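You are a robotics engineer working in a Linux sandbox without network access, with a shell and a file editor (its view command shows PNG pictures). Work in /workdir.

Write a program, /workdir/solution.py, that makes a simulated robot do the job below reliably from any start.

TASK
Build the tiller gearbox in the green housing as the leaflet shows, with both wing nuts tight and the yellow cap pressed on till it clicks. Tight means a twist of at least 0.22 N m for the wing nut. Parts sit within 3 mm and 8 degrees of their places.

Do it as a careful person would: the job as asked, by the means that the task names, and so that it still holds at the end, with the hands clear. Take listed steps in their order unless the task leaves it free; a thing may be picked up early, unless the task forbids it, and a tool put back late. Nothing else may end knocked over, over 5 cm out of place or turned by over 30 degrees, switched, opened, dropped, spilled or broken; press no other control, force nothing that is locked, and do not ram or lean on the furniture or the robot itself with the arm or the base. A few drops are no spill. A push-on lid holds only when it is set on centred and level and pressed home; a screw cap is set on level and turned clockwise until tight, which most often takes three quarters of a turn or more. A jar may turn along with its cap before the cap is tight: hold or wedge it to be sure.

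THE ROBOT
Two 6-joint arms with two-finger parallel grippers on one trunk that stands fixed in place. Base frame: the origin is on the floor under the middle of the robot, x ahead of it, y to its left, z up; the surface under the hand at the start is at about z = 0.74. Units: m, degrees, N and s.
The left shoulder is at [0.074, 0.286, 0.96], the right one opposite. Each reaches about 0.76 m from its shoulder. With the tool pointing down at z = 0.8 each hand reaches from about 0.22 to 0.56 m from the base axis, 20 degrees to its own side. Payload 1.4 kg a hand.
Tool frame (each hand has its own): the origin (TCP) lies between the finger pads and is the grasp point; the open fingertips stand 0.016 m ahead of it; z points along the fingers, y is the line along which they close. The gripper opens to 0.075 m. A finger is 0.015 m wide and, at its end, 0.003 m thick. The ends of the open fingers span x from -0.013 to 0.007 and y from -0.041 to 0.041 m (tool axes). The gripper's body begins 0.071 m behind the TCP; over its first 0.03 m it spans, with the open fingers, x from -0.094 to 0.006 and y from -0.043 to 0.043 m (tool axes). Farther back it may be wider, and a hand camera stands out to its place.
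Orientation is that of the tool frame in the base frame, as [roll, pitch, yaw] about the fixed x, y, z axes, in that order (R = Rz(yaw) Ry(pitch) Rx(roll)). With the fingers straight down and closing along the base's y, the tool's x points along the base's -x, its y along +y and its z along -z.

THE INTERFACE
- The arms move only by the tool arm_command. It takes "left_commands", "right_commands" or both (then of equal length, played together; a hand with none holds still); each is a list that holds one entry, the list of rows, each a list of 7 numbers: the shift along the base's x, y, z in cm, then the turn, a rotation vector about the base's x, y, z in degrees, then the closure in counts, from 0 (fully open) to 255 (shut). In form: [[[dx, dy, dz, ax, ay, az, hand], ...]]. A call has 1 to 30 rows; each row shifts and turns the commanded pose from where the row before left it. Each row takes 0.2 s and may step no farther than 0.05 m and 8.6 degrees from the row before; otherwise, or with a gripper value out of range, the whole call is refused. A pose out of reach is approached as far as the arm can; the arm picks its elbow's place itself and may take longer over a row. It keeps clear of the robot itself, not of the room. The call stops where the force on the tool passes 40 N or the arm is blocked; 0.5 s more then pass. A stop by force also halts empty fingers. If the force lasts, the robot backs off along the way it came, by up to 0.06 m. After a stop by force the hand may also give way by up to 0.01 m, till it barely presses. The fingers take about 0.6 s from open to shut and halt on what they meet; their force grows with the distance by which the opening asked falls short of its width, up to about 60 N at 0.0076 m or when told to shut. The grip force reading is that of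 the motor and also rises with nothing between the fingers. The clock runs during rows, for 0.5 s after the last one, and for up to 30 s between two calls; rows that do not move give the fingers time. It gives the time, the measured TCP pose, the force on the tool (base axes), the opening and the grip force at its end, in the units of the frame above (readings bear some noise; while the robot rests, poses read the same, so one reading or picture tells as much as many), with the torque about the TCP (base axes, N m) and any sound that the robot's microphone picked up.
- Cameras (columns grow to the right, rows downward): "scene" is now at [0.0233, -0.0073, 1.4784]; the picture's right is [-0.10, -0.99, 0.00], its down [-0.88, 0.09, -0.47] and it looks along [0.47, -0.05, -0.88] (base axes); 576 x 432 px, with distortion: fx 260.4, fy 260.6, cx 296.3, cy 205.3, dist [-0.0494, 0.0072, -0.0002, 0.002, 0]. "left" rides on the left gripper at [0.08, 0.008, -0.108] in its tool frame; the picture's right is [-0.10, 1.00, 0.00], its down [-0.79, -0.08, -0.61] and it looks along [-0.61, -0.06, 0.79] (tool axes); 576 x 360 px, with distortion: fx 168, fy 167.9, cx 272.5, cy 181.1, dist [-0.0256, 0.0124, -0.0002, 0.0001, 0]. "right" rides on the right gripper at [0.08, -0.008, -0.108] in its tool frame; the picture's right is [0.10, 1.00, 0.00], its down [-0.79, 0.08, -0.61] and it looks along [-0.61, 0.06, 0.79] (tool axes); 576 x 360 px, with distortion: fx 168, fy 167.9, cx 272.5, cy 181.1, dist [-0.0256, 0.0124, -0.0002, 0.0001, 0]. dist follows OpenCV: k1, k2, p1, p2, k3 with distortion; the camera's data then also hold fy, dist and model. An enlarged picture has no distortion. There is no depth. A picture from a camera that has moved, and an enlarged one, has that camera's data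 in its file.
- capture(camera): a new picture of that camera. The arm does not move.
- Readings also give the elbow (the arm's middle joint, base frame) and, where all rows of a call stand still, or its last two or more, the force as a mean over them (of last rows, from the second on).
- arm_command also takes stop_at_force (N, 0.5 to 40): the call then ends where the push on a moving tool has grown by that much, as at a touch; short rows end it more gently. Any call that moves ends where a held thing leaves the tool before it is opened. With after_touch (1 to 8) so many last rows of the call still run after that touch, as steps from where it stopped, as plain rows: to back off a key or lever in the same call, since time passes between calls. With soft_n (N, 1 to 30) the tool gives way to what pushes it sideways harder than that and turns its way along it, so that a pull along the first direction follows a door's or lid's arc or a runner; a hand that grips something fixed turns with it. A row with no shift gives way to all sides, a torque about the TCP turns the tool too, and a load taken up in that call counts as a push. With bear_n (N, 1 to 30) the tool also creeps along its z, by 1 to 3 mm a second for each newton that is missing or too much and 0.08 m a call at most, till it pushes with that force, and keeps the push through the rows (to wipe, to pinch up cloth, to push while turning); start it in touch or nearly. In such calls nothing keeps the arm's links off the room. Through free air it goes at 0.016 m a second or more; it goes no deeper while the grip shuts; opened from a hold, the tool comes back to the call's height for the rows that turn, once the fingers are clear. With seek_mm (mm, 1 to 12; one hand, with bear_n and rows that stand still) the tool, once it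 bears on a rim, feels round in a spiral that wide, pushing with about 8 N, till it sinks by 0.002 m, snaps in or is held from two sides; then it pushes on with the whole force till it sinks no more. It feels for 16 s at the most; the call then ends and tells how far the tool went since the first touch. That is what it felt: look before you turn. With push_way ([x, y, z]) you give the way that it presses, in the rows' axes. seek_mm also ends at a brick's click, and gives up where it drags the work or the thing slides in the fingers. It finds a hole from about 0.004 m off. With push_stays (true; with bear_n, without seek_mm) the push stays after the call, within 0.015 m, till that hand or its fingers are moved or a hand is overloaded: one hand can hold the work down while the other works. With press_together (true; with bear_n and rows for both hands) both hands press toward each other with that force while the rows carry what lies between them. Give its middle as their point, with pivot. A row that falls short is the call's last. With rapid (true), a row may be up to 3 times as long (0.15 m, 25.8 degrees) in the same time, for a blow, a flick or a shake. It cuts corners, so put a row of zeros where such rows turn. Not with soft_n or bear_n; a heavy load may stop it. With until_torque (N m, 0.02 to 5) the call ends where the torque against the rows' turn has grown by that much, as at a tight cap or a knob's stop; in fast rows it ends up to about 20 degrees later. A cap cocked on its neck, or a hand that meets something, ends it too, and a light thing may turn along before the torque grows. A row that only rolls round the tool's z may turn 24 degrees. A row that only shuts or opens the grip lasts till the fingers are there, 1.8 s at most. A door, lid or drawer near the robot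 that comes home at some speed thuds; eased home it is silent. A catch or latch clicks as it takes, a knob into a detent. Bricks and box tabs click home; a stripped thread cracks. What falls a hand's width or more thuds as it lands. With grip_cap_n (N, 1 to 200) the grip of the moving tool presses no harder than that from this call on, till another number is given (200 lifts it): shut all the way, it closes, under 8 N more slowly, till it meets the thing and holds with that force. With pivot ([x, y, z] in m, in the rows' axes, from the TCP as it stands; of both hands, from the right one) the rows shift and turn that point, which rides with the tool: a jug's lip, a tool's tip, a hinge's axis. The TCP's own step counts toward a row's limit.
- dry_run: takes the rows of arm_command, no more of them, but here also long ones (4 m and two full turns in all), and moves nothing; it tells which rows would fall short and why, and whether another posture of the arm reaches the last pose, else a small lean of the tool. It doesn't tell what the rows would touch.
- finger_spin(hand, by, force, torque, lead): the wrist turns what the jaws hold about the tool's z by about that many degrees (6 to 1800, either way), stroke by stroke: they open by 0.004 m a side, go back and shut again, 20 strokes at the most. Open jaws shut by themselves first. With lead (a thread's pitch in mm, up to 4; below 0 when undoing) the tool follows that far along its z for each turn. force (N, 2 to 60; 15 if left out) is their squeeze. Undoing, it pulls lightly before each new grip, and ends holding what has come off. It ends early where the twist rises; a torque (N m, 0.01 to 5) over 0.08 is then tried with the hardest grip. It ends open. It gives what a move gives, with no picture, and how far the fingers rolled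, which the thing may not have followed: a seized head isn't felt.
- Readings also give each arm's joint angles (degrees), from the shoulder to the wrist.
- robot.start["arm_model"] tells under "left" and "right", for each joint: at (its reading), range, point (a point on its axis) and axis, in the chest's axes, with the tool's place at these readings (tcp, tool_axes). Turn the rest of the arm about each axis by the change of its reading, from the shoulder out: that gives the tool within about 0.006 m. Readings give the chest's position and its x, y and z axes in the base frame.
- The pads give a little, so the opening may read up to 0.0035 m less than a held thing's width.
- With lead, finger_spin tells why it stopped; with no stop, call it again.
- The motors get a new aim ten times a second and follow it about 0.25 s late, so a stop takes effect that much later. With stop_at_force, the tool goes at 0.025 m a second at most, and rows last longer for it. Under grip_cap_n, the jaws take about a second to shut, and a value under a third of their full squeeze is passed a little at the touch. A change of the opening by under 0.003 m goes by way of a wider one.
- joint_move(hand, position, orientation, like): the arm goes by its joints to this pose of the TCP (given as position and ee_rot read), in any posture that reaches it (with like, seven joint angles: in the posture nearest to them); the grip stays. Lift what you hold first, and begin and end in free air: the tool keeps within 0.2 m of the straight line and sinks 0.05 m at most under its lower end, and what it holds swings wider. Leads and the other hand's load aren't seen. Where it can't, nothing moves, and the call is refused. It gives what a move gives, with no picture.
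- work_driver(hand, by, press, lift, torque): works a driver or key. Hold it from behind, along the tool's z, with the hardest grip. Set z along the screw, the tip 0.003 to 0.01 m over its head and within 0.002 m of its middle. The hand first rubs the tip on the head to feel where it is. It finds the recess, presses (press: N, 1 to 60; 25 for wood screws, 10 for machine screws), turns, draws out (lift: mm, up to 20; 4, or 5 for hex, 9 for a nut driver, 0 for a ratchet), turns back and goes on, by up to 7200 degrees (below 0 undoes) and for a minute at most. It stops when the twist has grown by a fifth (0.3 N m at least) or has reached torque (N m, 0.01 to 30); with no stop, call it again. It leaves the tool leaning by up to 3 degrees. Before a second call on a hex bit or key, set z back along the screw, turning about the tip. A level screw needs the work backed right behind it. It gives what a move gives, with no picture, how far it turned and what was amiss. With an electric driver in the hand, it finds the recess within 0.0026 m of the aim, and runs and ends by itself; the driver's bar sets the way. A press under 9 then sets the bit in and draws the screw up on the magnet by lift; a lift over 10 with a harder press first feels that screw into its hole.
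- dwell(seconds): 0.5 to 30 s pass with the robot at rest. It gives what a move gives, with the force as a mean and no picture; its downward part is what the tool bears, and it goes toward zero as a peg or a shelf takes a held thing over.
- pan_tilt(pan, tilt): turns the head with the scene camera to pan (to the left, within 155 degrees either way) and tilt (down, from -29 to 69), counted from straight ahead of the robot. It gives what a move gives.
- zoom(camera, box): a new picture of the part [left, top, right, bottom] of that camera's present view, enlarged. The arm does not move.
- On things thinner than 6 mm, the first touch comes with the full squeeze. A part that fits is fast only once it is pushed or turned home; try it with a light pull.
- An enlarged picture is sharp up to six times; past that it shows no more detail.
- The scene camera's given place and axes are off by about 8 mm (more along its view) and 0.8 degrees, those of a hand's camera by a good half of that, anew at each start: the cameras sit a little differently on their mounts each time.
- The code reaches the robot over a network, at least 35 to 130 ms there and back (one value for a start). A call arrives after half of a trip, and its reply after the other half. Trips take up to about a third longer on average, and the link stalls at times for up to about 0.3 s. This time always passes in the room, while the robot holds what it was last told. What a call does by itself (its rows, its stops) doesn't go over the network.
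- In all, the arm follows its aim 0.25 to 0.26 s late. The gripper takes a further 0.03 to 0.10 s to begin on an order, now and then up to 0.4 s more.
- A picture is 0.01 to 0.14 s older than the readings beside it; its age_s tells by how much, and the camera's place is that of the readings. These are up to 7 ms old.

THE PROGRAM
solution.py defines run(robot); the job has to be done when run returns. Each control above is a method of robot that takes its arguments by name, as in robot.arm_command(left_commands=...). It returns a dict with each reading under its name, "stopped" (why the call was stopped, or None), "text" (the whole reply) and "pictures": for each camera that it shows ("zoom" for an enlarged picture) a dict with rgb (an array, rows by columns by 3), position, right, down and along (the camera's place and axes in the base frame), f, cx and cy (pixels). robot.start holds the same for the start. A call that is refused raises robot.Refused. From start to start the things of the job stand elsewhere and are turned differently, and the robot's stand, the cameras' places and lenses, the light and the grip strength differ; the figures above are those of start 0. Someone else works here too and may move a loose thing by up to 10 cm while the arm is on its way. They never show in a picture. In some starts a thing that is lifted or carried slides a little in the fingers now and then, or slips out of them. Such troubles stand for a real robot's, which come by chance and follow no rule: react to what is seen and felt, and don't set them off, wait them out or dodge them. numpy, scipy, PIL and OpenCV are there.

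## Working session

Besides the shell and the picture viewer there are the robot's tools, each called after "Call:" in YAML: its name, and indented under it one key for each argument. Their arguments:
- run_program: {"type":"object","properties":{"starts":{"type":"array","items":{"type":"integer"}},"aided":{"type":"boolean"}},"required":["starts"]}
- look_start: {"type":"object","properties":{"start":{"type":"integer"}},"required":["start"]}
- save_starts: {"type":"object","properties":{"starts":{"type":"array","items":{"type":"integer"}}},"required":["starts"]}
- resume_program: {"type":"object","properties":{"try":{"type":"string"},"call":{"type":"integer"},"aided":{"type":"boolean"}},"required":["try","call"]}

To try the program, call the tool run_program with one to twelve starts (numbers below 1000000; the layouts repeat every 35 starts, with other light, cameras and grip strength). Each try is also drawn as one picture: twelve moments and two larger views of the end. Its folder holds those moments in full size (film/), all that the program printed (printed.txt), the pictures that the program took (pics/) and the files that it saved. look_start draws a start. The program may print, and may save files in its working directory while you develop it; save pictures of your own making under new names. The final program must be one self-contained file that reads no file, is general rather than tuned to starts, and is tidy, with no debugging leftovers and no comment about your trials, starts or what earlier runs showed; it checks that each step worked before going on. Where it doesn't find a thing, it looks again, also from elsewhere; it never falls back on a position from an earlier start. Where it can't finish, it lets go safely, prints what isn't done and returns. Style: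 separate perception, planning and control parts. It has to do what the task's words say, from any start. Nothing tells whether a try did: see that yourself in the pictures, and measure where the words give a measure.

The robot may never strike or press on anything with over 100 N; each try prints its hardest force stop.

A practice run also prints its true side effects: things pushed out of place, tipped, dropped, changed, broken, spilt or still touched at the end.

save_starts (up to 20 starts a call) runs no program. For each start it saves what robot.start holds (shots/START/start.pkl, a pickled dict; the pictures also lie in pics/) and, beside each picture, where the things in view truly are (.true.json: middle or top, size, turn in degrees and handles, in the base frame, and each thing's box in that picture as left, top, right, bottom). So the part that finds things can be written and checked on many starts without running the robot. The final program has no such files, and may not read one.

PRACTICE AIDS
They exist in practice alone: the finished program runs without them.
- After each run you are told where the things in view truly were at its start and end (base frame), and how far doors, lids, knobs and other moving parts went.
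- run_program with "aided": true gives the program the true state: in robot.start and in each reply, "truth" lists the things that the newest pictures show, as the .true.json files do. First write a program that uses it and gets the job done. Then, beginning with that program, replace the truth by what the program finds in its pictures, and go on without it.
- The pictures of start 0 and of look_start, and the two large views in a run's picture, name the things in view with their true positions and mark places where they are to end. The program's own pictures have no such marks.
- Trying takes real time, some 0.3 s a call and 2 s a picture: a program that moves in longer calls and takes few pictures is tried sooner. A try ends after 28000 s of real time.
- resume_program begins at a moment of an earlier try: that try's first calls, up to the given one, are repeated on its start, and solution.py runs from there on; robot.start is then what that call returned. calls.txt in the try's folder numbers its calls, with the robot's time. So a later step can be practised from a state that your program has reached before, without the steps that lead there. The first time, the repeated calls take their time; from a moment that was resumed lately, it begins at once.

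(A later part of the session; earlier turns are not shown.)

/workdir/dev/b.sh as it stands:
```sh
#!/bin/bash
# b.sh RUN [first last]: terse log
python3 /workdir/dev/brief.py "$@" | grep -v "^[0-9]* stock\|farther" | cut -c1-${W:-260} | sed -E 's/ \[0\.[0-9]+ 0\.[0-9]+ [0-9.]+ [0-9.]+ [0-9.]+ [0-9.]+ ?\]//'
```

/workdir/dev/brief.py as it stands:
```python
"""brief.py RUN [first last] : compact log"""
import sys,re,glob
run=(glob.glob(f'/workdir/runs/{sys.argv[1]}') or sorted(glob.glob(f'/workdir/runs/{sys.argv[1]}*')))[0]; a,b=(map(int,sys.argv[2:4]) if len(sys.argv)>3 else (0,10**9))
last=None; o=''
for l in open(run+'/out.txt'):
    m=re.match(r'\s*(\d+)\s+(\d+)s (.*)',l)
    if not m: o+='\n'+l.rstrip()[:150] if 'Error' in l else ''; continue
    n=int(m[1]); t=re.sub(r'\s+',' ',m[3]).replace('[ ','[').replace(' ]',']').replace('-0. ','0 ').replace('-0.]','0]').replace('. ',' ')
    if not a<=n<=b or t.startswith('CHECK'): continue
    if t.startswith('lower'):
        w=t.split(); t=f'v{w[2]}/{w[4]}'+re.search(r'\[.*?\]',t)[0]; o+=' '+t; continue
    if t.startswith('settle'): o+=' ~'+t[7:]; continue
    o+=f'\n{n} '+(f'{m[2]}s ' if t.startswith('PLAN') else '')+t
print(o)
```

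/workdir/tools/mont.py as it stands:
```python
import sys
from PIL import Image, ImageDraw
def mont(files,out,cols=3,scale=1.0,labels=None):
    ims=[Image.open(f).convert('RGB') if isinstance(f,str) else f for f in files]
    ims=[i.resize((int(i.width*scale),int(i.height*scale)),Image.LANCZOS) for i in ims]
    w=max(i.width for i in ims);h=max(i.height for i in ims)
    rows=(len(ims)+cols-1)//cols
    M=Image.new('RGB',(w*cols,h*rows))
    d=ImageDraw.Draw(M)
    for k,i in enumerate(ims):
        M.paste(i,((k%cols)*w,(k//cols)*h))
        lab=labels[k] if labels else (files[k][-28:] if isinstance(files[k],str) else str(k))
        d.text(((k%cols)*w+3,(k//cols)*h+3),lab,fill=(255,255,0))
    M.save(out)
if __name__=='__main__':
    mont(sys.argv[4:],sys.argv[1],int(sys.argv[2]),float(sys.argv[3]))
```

```bash
cd /workdir; cat src/h_arm.py; cat src/c_parts.py | head -150
```

```text
# ======================================================================================
# Control: cameras and arms
# ======================================================================================

class Camera:
    """Takes enlarged pictures of places in the room."""

    def __init__(self, robot, name, picture):
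        self.robot, self.name = robot, name
        self.f, self.centre = picture["f"], np.array([picture["cx"], picture["cy"]])
        self.size, self.wood = np.array(picture["rgb"].shape[1::-1], float), wood_tint(picture)

    def zoom(self, camera_pose, point, half_width):
        """A picture round a point, at least half_width wide to each side of it."""
        p = apply(inv(camera_pose), point)
        half = np.clip(self.f * half_width / max(p[2], 0.03), self.size[0] / 13, self.size[0] / 3) * self.size / self.size[0]
        slope = p[:2] / max(p[2], 0.03)
        middle = np.clip(slope * (1 - 0.03 * min(slope @ slope, 2)) * self.f + self.centre, half, self.size - half)
        box = np.r_[middle - half, middle + half].tolist()
        return dict(self.robot.zoom(camera=self.name, box=box)["pictures"]["zoom"], wood=self.wood)


class Head:
    """The scene camera, held in one direction."""

    def __init__(self, robot):
        robot.pan_tilt(pan=0, tilt=62)
        picture = robot.capture(camera="scene")["pictures"]["scene"]
        self.camera, self.pose = Camera(robot, "scene", picture), stated_pose(picture)

    def look(self, point, half_width):
        return View(self.camera.zoom(self.pose, point, half_width), self.pose)

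    def level(self, T):
        """Correct the camera's pose so that a thing seen at T stands level on the table; returns its pose then."""
        seen = inv(self.pose) @ T
        self.pose = turned_about(self.pose, self.pose[:3, 3], swing(T[:3, 2], UP))
        along = self.pose[:3, 2]
        self.pose = shifted(self.pose, along * (TABLE_Z - (self.pose @ seen)[2, 3]) / along[2])
        return self.pose @ seen


class Arm:
    """One arm. Poses given to it are true ones: it learns from pictures how far its joints are from their readings."""

    ROW_SHIFT, ROW_TURN = 0.04, 8.0
    # How large its errors may be: lasting offsets of the joints, the base frame's place, and the joints' play.
    DOUBT = np.r_[np.radians([1, 1, 1.5, 2, 2, 2]), freedom((9, 9, 3), (0.25, 0.25, 0.8)),
                  np.radians([0.15, 0.15, 0.2, 0.35, 0.35, 0.5])]
    STICKING, FADING = np.radians([0.3, 0.6, -1.1, 0.5, 0.4, 0.4]), (1.4, -1.25, 1.1, -0.9, 0.6, -0.3, 0)

    def __init__(self, robot, side):
        start = robot.start
        self.robot, self.side = robot, side
        self.kinematics = Kinematics(start["arm_model"][side], start["chest position"])
        self.camera = Camera(robot, side, start["pictures"][side])
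        self.errors, self.doubt = np.zeros(18), np.diag(self.DOUBT ** 2)
        self.closure, self.sag, self.heard = 0, np.zeros(6), ""
        self.note(start)
        self.aim, self.last_seen = self.read, self.joints
        self.stated_mount = inv(self.read) @ stated_pose(start["pictures"][side])
        self.mount = self.stated_mount
        outward = np.sign(self.kinematics.base[1])
        self.home = pose((0.218, outward * 0.423, 1.03), tool_rotation(outward * 38, 15))

    def note(self, reply):
        rotation = Rotation.from_euler("xyz", reply[self.side + "_ee_rot"], degrees=True).as_matrix()
        self.read = pose(reply[self.side + "_position"], rotation)
        self.joints = np.radians(reply[self.side + "_joint angles"])[Kinematics.JOINTS]
        self.opening = reply[self.side + "_gripper_width"]
        self.force, self.torque = np.array(reply[self.side + "_ft_force"]), np.array(reply[self.side + "_ft_torque"])  # LOG(
        self.heard += str(reply.get("heard") or "")
        if reply.get("heard") or reply.get("stopped"): LOG("HEARD", reply.get("heard"), str(reply.get("stopped"))[:90])

    @property
    def offsets(self):
        return self.errors[:6] + self.errors[12:]

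    @property
    def frame(self):
        """Where the robot's base frame lies in the frame of the survey."""
        return stepped(np.eye(4), self.errors[6:12])

    def true_pose(self, q):
        return self.frame @ self.kinematics.forward(q + self.offsets)

    @property
    def T(self):
        """Where the tool truly is."""
        return self.true_pose(self.joints) @ inv(self.kinematics.forward(self.joints)) @ self.read

    def solve(self, T):
        """The joint readings at which the tool truly has each pose."""
        return self.kinematics.inverse(inv(self.frame) @ T) - self.offsets

    def aim_for(self, T, shake=0.0):
        """The commanded pose that brings the tool to a true pose; shake adds a share of the joints' sticking."""
        q = self.solve(T) + self.sag + shake * self.STICKING
        if np.isnan(q).any():
            raise Trouble("a pose is out of reach")
        return self.kinematics.forward(self.kinematics.limited(q, 0.7))

    def miss(self, T, point):
        """How far a point of the tool is from where the pose T puts it."""
        return apply(T, point) - apply(self.T, point)

    # ---------------------------------------------------------------- pictures

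    def look(self, point, half_width):
        picture = self.camera.zoom(self.T @ self.mount, point, half_width)
        self.read = stated_pose(picture) @ inv(self.stated_mount)
        view = View(picture, self.T @ self.mount)
        view.blockers = [(Gripper(self.opening), self.T)]
        return view

    def calibrate(self):
        """Find how the camera sits on the hand, from the open fingers; against another ground if they do not show well."""
        best = Fit(np.eye(4), 0.45)
        for way in ((0.07, 0, 0), (0.05, -0.06 * np.sign(self.home[1, 3]), 0), None):
            self.note(self.robot.dwell(seconds=0.5))
            picture = self.camera.zoom(self.mount, np.zeros(3), 0.07)
            self.stated_mount = inv(self.read) @ stated_pose(picture)
            guesses = [pose(self.stated_mount[:3, 2] * depth * MM) for depth in range(-32, 33, 4)]
            fit = locate(View(picture, self.stated_mount), Gripper(self.opening), guesses, 0.018, freedom(8, 0.5), keep=6)
            best = max(best, fit, key=lambda fit: fit.score)
            LOG("calibrate %.2f" % fit.score, (fit.T[:3, 3] / MM).round(1))
            if best.score > 0.68 or way is None:
                break
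            self.move([shifted(self.T, way)])
        self.mount = inv(best.T) @ self.stated_mount

    def reconcile(self, expected, seen, middle, doubt, blur=np.zeros(3)):
        """Share the gap between a thing's expected pose and the one that the arm makes it out to have.

        `doubt` is the gap's covariance, about the thing's middle, for a faultless arm and picture; `blur` is a shift
        by which the picture may deceive. Returns the thing's pose as it is to be taken now.
        """
        moved = np.degrees(np.abs(self.joints - self.last_seen).max())
        if moved > 0.05:
            kept = np.r_[np.ones(12), np.full(6, 0.7 * np.exp(-moved / 25))]
            self.errors, self.last_seen = self.errors * kept, self.joints
            self.doubt = self.doubt * np.outer(kept, kept) + np.diag((1.001 - kept ** 2) * self.DOUBT ** 2)
        before, point = self.T, apply(seen, middle)
        by_joints = self.kinematics.jacobian(self.joints + self.offsets, apply(inv(self.frame), point))
        by_frame = np.eye(6)
        by_frame[:3, 3:] = np.cross(np.eye(3), point).T
        J = np.c_[by_joints, by_frame, by_joints]
        blur = np.pad(np.outer(blur, blur), (0, 3))
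        trust = np.linalg.inv(J @ self.doubt @ J.T + doubt + blur)
        surprise = trust @ difference(expected @ pose(middle), seen @ pose(middle))
        self.errors = self.errors + self.doubt @ J.T @ surprise
        self.doubt = self.doubt - self.doubt @ J.T @ trust @ J @ self.doubt
        return shifted(self.T @ inv(before) @ seen, (blur @ surprise)[:3])

    # ---------------------------------------------------------------- motion

    def rows_to(self, target, last, pace):
        """Commanded poses, a row apart, on a straight line."""
        shift, angle = gap(target, last)
        n = max(1, int(np.ceil(max(shift / self.ROW_SHIFT, angle / self.ROW_TURN) / pace)))
        return [blend(last, target, (k + 1) / n) for k in range(n)]

    def send(self, steps, **options):
        """Play rows through commanded poses; a number among them is a row that sets the fingers to that opening."""
        rows, last = [], self.aim
        for step in steps:
            if np.ndim(step) == 0:
                self.closure, step = closure_for(step), last
            for aim in self.rows_to(step, last, 3 if options.get("rapid") else 1.05):
                change, last = difference(aim, last), aim
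                rows.append((aim, [*np.r_[change[:3] * 100, np.degrees(change[3:])].round(5).tolist(), self.closure]))
        for first in range(0, len(rows), 30):
            aims, batch = zip(*rows[first:first + 30])
            try:
                reply = self.robot.arm_command(**{self.side + "_commands": [list(batch)]}, **options)
            except self.robot.Refused as refusal:
                raise Trouble(f"a move was refused: {refusal}")
            self.note(reply)
            short = "out of reach" in reply["text"]
            self.aim = self.read if reply["stopped"] or short else aims[-1]
            if short:
                raise Short("the arm fell short of a pose")
            if reply["stopped"]:
                break
        return reply

    def rows_through(self, path, pace=1.0, start=None):
        """Commanded poses, a row apart, on lines through true poses that are as straight as the joints' ranges allow."""
        aims = [self.aim if start is None else start]
        for target in path:
            aims += self.rows_to(self.aim_for(target), aims[-1], pace)
        q = self.kinematics.inverse(np.array(aims[1:]))
        bent = self.kinematics.forward(self.kinematics.limited(q, 0.7))
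        return [aim if np.isnan(other).any() else other for aim, other in zip(aims[1:], bent)]

    def follow(self, steps, **options):
        """Play rows that nothing should stop."""
        reply = self.send(steps, **options)
        if reply["stopped"]:
            raise Trouble("the arm was stopped: " + str(reply["stopped"]))

    def move(self, path, pace=1.0):
        """Go through true poses in free air."""
        self.follow(self.rows_through(path, pace))

    def swing_home(self):
        """Go from the pose at the start, high over the table, to where the arm hides nothing."""
        ends = self.joints, self.solve(self.home)
        self.move(self.true_pose(np.linspace(*ends, 2 + int(np.degrees(np.abs(ends[1] - ends[0])).max() / 6))[1:]))

    def learn(self, T, share):
        """Take a share of what is missing to the pose T for the joints' sag."""
        self.sag += share * np.nan_to_num(self.solve(T) - self.solve(self.T)).clip(-0.04, 0.04)

    def place(self, path, pace=0.25):
        """Move, and end with a fading shake that frees the joints from their friction."""
        self.follow(self.rows_through(path, pace) + [self.aim_for(path[-1], shake) for shake in self.FADING])

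    def settle(self, path, points, within):
        """Move in free air, and correct the aim until some points of the tool are in place."""
        for share in (0.7, 0.5, 0.35, 0.3):
            self.place(path)
            path = path[-1:]
            self.learn(path[0], share)
            LOG("settle", (self.miss(path[0], points) / MM).round(1).ravel())
            if np.linalg.norm(self.miss(path[0], points) * [1, 1, 0.4], axis=-1).max() < within:
                break

    def lower(self, T, point, until=0.0, most_lag=4 * MM):
        """Go straight down to `until` above the pose T, or till something bears the tool; returns the height left."""
        left = level = -self.miss(T, point)[2]
        while left - level < most_lag and left > until:
            self.follow([self.aim_for(raised(T, level - 7 * MM * min(k / 4, 1)), shake)
                         for k, shake in enumerate((1.0, -1.0, 1.0, -0.8, 0.4, 0), 1)])
            level, left = level - 7 * MM, -self.miss(T, point)[2]
            LOG("lower", "left %.1f level %.1f" % (left / MM, level / MM), (self.miss(T, point)[:2] / MM).round(1), self.force)
        return left


def closure_for(opening):
    return int(np.clip(round(255 * (1 - opening / (FULL_OPENING * MM))), 0, 255))


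# The housing's frame lies on the table under its middle, with x from the input shaft to the output shaft.
PLATE_Z, BOSS_Z, RIM_Z, STUD_Z = 7.9, 27.9, 44.2, 77.9
SHAFT_X = (-50.05, -8.05, 37.95)
STUD_X, DOWEL_Y = 96.0, 55.0
RIM_HALF, RIM_R, RIM_BORE = (47.8, 9.8), 39.1, 30.2
GASKET_THICKNESS = 1.5
BOARD_Z = 9.0


def lugs(z0, z1, stud_bore, dowel_bore, edges):
    solids = []
    for s in (1, -1):
        solids += [Solid(9.8, z0, z1, (s * STUD_X, 0), bore=stud_bore, edges=edges),
                   Solid(9.8, z0, z1, (0, s * DOWEL_Y), bore=dowel_bore, edges=edges),
                   Solid(0.2, z0, z1, (s * 88, 0), (3, 9.6), edges=""),
                   Solid(0.2, z0, z1, (0, s * 47.5), (9.6, 1.8), edges="")]
    return solids


def housing_shape():
    solids = [Solid(RIM_R, 34.4, RIM_Z, half=RIM_HALF, bore=RIM_BORE, edges="tbij"),
              Solid(RIM_R - 3, PLATE_Z, 34.4, half=RIM_HALF, bore=RIM_BORE, edges=""),
              Solid(RIM_BORE, PLATE_Z, 13, half=RIM_HALF, edges=""), Solid(0.5, 0, PLATE_Z, half=(121.2, 69.0), edges="t")]
    solids += [Solid(13.45, 13, BOSS_Z, (x, 0), bore=9.45, edges="ti") for x in SHAFT_X]
    for s in (1, -1):
        solids += [Solid(3.95, RIM_Z, STUD_Z - 1.5, (s * STUD_X, 0), edges="s"),
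                   Solid(2.9, RIM_Z, STUD_Z, (s * STUD_X, 0), edges="t"),
                   Solid(8.9, PLATE_Z, 34.4, (s * STUD_X, 0), edges=""),
                   Solid(8.9, PLATE_Z, 34.4, (0, s * DOWEL_Y), edges="")]
        solids += [Solid(5.4, PLATE_Z, 12, (s * 111, y), edges="t") for y in (59, -59)]
    return Shape(solids + lugs(34.4, RIM_Z, 0, 5.25, "tbi"), 2.5)


def gasket_shape():
    band = Solid(RIM_R, 0, GASKET_THICKNESS, half=RIM_HALF, bore=RIM_BORE, edges="ti")
    return Shape([band] + lugs(0, GASKET_THICKNESS, 4.5, 5.4, "ti"), 2.0)


def cover_shape():
    solids = [Solid(RIM_R, 0, 5.4, half=RIM_HALF, edges="tb"),
              Solid(34.4, 5.4, 23.1, half=(47.4, 9.35), edges="t"),
              Solid(13.8, 23.1, 43, (SHAFT_X[1], 0), bore=6.55)]
    solids += [Solid(11.4, 23.1, 28.2, (x, 0), bore=6.45, edges="tbi") for x in SHAFT_X[::2]]
    for s in (1, -1):
        solids += [Solid(9.35, 0, 23.2, (s * STUD_X, 0), bore=4.5),
                   Solid(9.8, 0, 5.4, (0, s * DOWEL_Y), bore=5.4, edges="tbi")]
    return Shape(solids, 2.0)


def teeth(count, z0, z1):
    """The edges of a gear's teeth; the first tooth points along x."""
    root, tip = count - 2.8, count + 1.6
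    outline = [(turn(UP, 360 * k / count) @ [x, y, 0])[:2] for k in range(count)
               for x, y in ((root, -1.8), (tip, -0.45), (tip, 0.45), (root, 1.8))]
    return plate_edges(outline + outline[:1], pose((0, 0, z0)), z1 - z0, range(1, 4 * count, 4))


def gear_shape(height, wheels, hub=(), toothed=0):
    """A shaft with wheels given as teeth, bottom and top. The teeth of one wheel are drawn, or all wheels plain."""
    solids = [Solid(5.95, 3.5, height - 3.5, edges="sT"), Solid(3.9, 0, height, edges="tb"),
              Solid(5.95, wheels[-1][2], wheels[-1][2] + 1, edges="b")]
    solids += [Solid(count + 0.6, z0, z1, edges="tbs" if toothed is None else "") for count, z0, z1 in wheels]
    return Shape(solids + list(hub), 1.5, () if toothed is None else teeth(*wheels[toothed]))


def nut_shape():
    wing = [(8, 3.2), (12.1, 4.3), (18.6, 12.7), (17.5, 19), (12, 19), (6.8, 10.9)]
    bore = [turn(UP, angle) @ [4.3, 0, 0] for angle in range(0, 361, 12)]
    lines = [(a, b, -UP, -UP) for a, b in zip(bore, bore[1:])]
    for angle in (0, 180):
        lines += plate_edges(wing, pose(rotation=turn(UP, angle)) @ pose((0, 1.75, 0), turn([1, 0, 0], 90)), 3.5, (3, 4))
    wings = [Solid(0.1, z0, z1, (s * x, 0), (half, 1.6), edges="") for s in (1, -1)
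             for x, half, z0, z1 in ((10, 2.5, 5, 13), (14.8, 2.6, 11.5, 18.9))]
    return Shape([Solid(8, 0, 10.9, bore=4.3)] + wings, 0.8, lines)


def screwed_plate(x, y):
    screws = [Solid(3.7, BOARD_Z, BOARD_Z + 1, (a * (x - 7), b * (y - 7)), edges="t") for a in (1, -1) for b in (1, -1)]
    return [Solid(0.5, 0, BOARD_Z, half=(x - 0.5, y - 0.5), edges="t")] + screws


def board_shape():
    sleeves = [Solid(13, BOARD_Z, 29, (x, 90.5), bore=6.7) for x in (-95, -15, 85)]
    sleeves += [Solid(12, BOARD_Z, 17, (x, -4.8), bore=5.7) for x in (10, 70)]
    return Shape(screwed_plate(124.7, 134.8) + sleeves, 2.5)


def rack_shape():
    rails = [Solid(0.2, BOARD_Z, 17, (x, 0), (4.3, 59.5), edges="t") for x in (-45, 45)]
    return Shape(screwed_plate(75, 64.8) + rails, 2.5)


# Round steel things on the housing that look like a dowel's end: the studs and the bolts.
DECOYS = np.array([(s * x, y, z) for s in (1, -1) for x, y, z in
                   ((STUD_X, 0, STUD_Z), (STUD_X, 0, STUD_Z - 10), (111, 59, 12), (111, -59, 12))]) * MM
HOUSING, BOARD, RACK = housing_shape(), board_shape(), rack_shape()
LEAFLET = Shape([Solid(0.5, -4, 0, half=(209.5, 148), edges="t")], 5)
ROBOT = Shape([Solid(1, 105, 130, half=(155, 445))] + [Solid(60, 130, 270, (60, y)) for y in (300, -300)], 50)
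# The room that the arms leave between a gripper and the robot's plate; the walls and the stock along them.
ROBOT_MARGIN = Shape([Solid(17, 89, 146, half=(155, 445))], 50)
SIDE_WALL, BACK_WALL, STOCK = (Shape([Solid(1, 0, height, half=half)], 200)
                               for height, half in ((900, (100, 600)), (900, (700, 100)), (130, (700, 100))))


class Kind:
    """A kind of part. Its frame has z along its axis and its origin at the end that is down in the gearbox.

    period: the turn about the axis after which it looks the same, 0 if it is round. tilts: how its axis can lean
    when it rests on the table other than upright; slants: and when it leans on something. releases: the tilts
    at which it can be let go on its way to standing upright. plain: a shape without teeth, to search coarse
    pictures with. sure: the score from which a find is taken for real.
    """

    def __init__(self, name, count, shape, period=0, tilts=(), slants=(), releases=(), plain=None, sure=0.53, colour="steel"):
        self.name, self.count, self.shape, shape.colour = name, count, shape, colour
        self.period, self.tilts, self.slants, self.releases = period, tilts, slants, releases
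        self.plain, self.sure, self.skin = plain or shape, sure, shape.skin(3 * MM)

    def alike(self, T, reference):
        """Of all poses in which the part looks as it does at T, the one nearest to a reference."""
        spin = spin_between(T, reference)
        return T @ spun(round(spin / self.period) * self.period if self.period else spin)


def gear_kind(name, tilts, slants, *measures):
    return Kind(name, 1, gear_shape(*measures), 360 / measures[1][0][0], tilts, slants, tilts[:-1], gear_shape(*measures, toothed=None), 0.46)


DOUBLE_WHEELS = [(30, 20, 30), (14, 30, 44)]
BUSH = Kind("bush", 3, Shape([Solid(12.48, 21, 21.5, bore=7.5, edges="ti"), Solid(12.9, 20.3, 21, bore=7, edges="t"),
                              Solid(12.88, 13.9, 20.3, bore=6.32, edges="bis"), Solid(8.9, 1.2, 13.9, bore=6.32, edges="bs"),
                              Solid(8.0, 0.1, 1.2, bore=6.4, edges="j")], 1.0),
            tilts=(180, 76), slants=(25, 50, 103, 130, 155), releases=(100,), colour="yellow")
PINION = gear_kind("input pinion", (99,), (66, 80), 81, [(12, 20, 30.2)])
DOUBLE = gear_kind("double gear", (53, 127), (36, 20, 70), 65, DOUBLE_WHEELS)
OUTPUT = gear_kind("output gear", (60, 122), (45, 25, 75), 89, [(32, 34, 44)], [Solid(10, 20, 34, edges="bs")])
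DOUBLE_TOP = gear_shape(65, DOUBLE_WHEELS, toothed=1)
DOWEL = Kind("dowel", 2, Shape([Solid(4.97, 2, 22, edges="sTB"), Solid(3.85, 0.1, 23.9, edges="tb")], 0.7),
             tilts=(90,), slants=(60, 30))
GASKET = Kind("gasket", 1, gasket_shape(), 180, colour="red")
COVER = Kind("cover", 1, cover_shape(), 360, colour="green")
NUT = Kind("wing nut", 2, nut_shape(), 180, tilts=(128, 90), slants=(25, 108, 148), releases=(38, 128), sure=0.48)
CAP = Kind("cap", 1, Shape([Solid(16.9, 0.3, 10.5, edges="tbs"), Solid(16.2, 10.5, 11.2, edges="t")], 1.0),
           tilts=(180, 90), slants=(22, 50, 130, 158), releases=(22, 100), colour="yellow")
SMALL_KINDS, LARGE_KINDS = (CAP, BUSH, OUTPUT, DOUBLE, PINION, NUT, DOWEL), (GASKET, COVER)
```

```bash
cd /workdir; rm -f view/*; ls runs/059_start55/*.png; python3 tools/mont.py view/a.png 2 1.3 runs/059_start55/film/08_774s.png runs/059_start55/dbg/0486.jpg runs/059_start55/dbg/0525.jpg runs/059_start55/dbg/0543.jpg
```

```text
runs/059_start55/film.png
```

View /workdir/view/a.png

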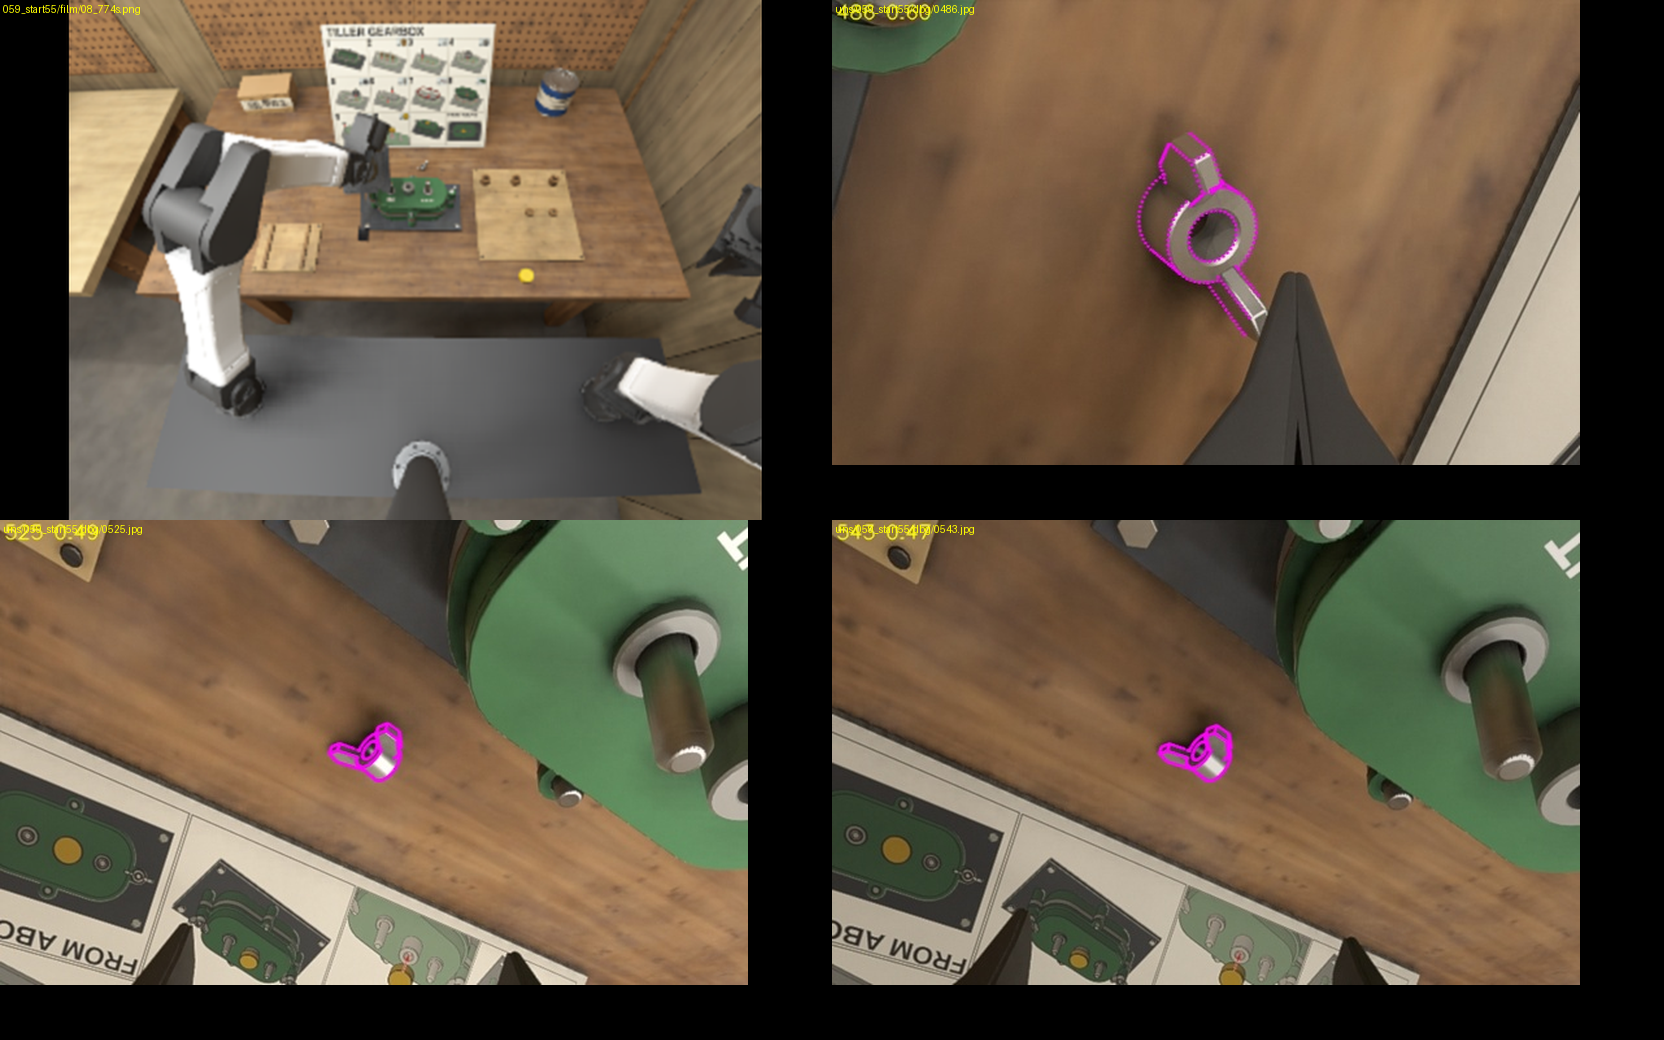

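```bash
cd /workdir; rm -f view/*; ls runs/059_start68/dbg | awk -F. '$1>=245 && $1<=320' | tr '\n' ' '; python3 tools/mont.py view/a.png 3 1.1 runs/059_start68/my/0250_*.png runs/059_start68/my/0271_scene.png runs/059_start68/my/0294_scene.png runs/059_start68/my/0293_left.png runs/059_start55/my/0335_scene.png runs/059_start55/my/0334_left.png;  W=200 dev/b.sh 059_start68 300 420 | grep -v grope; W=200 dev/b.sh 059_start55 345 380
```

```text
0250.jpg 0252.jpg 0254.jpg 0261.jpg 0263.jpg 0264.jpg 0265.jpg 0269.jpg 0270.jpg 0271.jpg 0292.jpg 0293.jpg 0294.jpg 0301.jpg 0302.jpg 0303.jpg 0311.jpg 0312.jpg 0313.jpg 0320.jpg 
301 held cover 0.23 692 [-0.3 0.8 1.1 -0.6 1.5 -2.7]
302 fix 0.66 428 [0.8 0.1 1.2 -0.2 0.5 0.1]
303 witness 0.57 0.18 404 [-0.2 0 -0.3] [-0.1 -2.8 0.8 0.3 -0.7 1.4] [2.85 0.53 6.44 2.8 2.84 1.33] v20.5/16.5[2 0.4] v18.8/9.5[1.7 0.5]
309 held up at 18.8
311 held cover 0.23 674 [-1.5 0.4 1.6 -0.3 -2.7 -3.4]
312 fix 0.64 422 [0.3 0.4 1.1 -0.1 0.6 0.1]
313 witness 0.57 0.18 407 [-0.1 0 -0.3] [0 -2.9 -0.2 -0.4 -0.1 1.] [3.01 0.59 6.96 2.64 3.79 1.32] v18.8/13.1[3.7 2.]
318 held up at 18.8
320 held cover 0.24 677 [-1.2 0.9 2.1 -0.8 1 -3.8]
321 fix 0.64 428 [-0.2 -0.6 1 -0.2 0.5 0.1]
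322 witness 0.57 0.16 406 [-0.2 -0.1 -0.3] [0.4 -2.9 0.7 -0.4 -1.1 1.2] [3.21 0.63 7.34 2.85 2.88 1.45] v19.9/14.3[0.1 -0.5]
327 held up at 19.9
329 held cover 0.24 685 [-0.5 0.6 1.2 -0.4 1.1 -3.5]
330 fix 0.64 427 [1.1 0.8 0.7 0 0.4 0.2]
331 witness 0.58 0.16 411 [-0.1 0 -0.3] [0.1 -2.1 -0.7 0.4 -0.9 0.2] [2.98 0.66 6.87 2.79 2.72 1.34] v18.9/15.2[5.4 3.1] v18.1/8.2[5.3 2.9]
337 held up at 18.1
339 held cover 0.23 674 [-2.1 0.1 1.2 0.2 -3.2 -3.6]
340 fix 0.65 406 [-0.6 -1 0.8 -0.1 0.4 0.]
341 witness 0.58 0.16 405 [-0.1 0 -0.2] [0.5 -2.9 -0.4 0 -0.1 0.7] [2.98 0.63 6.8 2.84 3.29 1.43] v18.9/14.1[2.1 -0.5]
346 held up at 18.9
348 held cover 0.22 712 [5.9 4.4 0 0 3.1 -1.9]
349 fix 0.65 414 [0.22 0.47 1.05 0.43 0.57 0.2]
350 witness 0.55 0.18 404 [-0.2 0 -0.3] [0.3 -2.7 -0.1 -0.4 -0.1 1.1] [2.87 0.59 6.64 2.44 3.63 1.25] v18.4/12.7[1.8 2.3]
355 held up at 18.4
357 held cover 0.21 675 [-0.3 0.7 2.3 -0.7 -0.6 -2.4]
358 fix 0.67 435 [0.5 0 0.7 -0.1 0.4 0.1]
359 witness 0.56 0.17 406 [-0.1 0 -0.3] [1.2 -2.6 0.2 0 -1.1 0.5] [3.01 0.59 7.08 2.58 3.88 1.3] v20.4/15.3[4 2.1]
364 held up at 20.4
366 held cover 0.24 657 [-1.8 0.6 1.9 -0.2 -0.3 -3.1]
367 fix 0.65 409 [-0.6 -0.5 1 0 0.3 -0.1]
368 witness 0.56 0.18 405 [-0.2 0 -0.3] [0.6 -2.4 -0.9 0.3 0 0.7] [3.06 0.59 7.16 2.74 3.44 1.37] v17.8/12.2[2.3 1.2]
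373 held up at 17.8
375 held cover 0.23 664 [-0.9 0.8 1.4 0.1 0.5 -3.6]
376 fix 0.65 433 [-0.4 -0.2 0.4 -0.1 0.4 0.1]
377 witness 0.54 0.16 405 [-0.2 0 -0.2] [-0.8 -1.6 0 -0.3 0 0.2] [3.16 0.6 7.11 2.46 3.5 1.23] v18.8/12.9[-0.1 -1.1]
382 held up at 18.8
384 held cover 0.23 674 [-1.5 0.6 1.8 -0.5 -2.4 -3.9]
385 fix 0.63 427 [1 1.4 0.6 0.1 0.3 0.2]
386 witness 0.56 0.17 409 [-0.2 0 -0.2] [0 -2.8 0 0.2 -0.1 0.9] [2.85 0.65 6.56 2.53 3.54 1.36] v17.9/11.8[6.6 3.9]
391 held up at 17.9
391 TROUBLE cover the cover does not go in ~[7.9 1.1 5.5] ~[4.3 -2.3 4.4] ~[2.4 -2.4 4.3] ~[0.6 -0.9 1.4] v2.6/-0.4[-0.6 -0.9] v0.9/-7.4[-0.6 -0.3]
419 938s PLAN cover left cost 2.7 cover [0.45 0.149 0.762] lean 0 
 v10.9/6.2[0.2 -3.6]
346 grope 3 [0.9 -2.5 -9.6] [-3 1.9 -1.]
347 grope 4.5 [0.6 -1.6 -9.] [-0.9 2.7 -0.8]
348 grope 6 [0.6 -1.9 -9.3] [0.9 1.3 0.]
349 grope 7.5 [0.5 -1.7 -8.9] [-1.5 1.7 -0.6]
349 held up at 10.9
351 held cover 0.60 632 [1.5 0.1 -0.5 -0.7 2.5 -1.2]
352 fix 0.66 376 [0.2 0.6 -0.1 0 -0.1 -0.1]
353 witness 0.72 0.63 718 [-0.1 0 0.4] [0.1 0.3 -1 -0.1 0.1 -0.1] [1.07 0.21 1.47 0.6 0.59 0.46] v13.2/9.7[-1.1 -0.8] v12.3/2.7[-1.6 -0.4]
356 grope 3 [-1.3 0 -11.2] [-2.4 2.1 -1.2]
357 grope 4.5 [-1.2 0.3 -11.2] [-0.6 -0.3 -1.7]
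358 grope 6 [-1.7 -0.4 -11.1] [-1.4 0.4 -2.6]
359 grope 7.5 [-2 -0.9 -10.3] [-0.4 -0.6 -3.]
359 held up at 12.3
361 held cover 0.59 618 [1.2 0.2 -0.4 -1.2 2.5 -1.7]
362 fix 0.64 384 [-0.4 -0.9 0.5 -0.1 -0.1 -0.1]
363 witness 0.73 0.63 695 [-0.1 0 0.4] [0.4 0.2 -0.9 -0.1 0.1 -0.1] [1.1 0.22 1.51 0.61 0.6 0.47] v8.9/7.1[0.4 -6.2] v1.7/0.1[0.8 -4.7] v-0.1/-6.9[1 -3.4]
368 fix 0.63 205 [0.1 1.8 -0.6 0.1 -0.1 0.1]
368 check 0.67 556 [0 -0.7 -0.1 -0.2 -0.1 0.]
368 622s PLAN left wing nut left cost 12.8 wing nut [0.672 0.226 0.75] lean 41 
370 find wing nut 0.51 253 [-0.3 3 1.7 0.7 1 0.2] ~[0.5 -1 0.7]
372 gripped 14.1 of 16.0
375 held wing nut 0.53 183 [-3.7 -0.5 3 -2.5 -1.8 -4.4]
377 held wing nut 0.62 178 [-0.6 0.2 0.9 -0.8 0.3 -2.]
378 fix 0.62 829 [-2.1 0.4 -1.1 -0.1 1 -0.1] ~[1.1 -2 2.2] ~[0.6 0.4 0.1]
```

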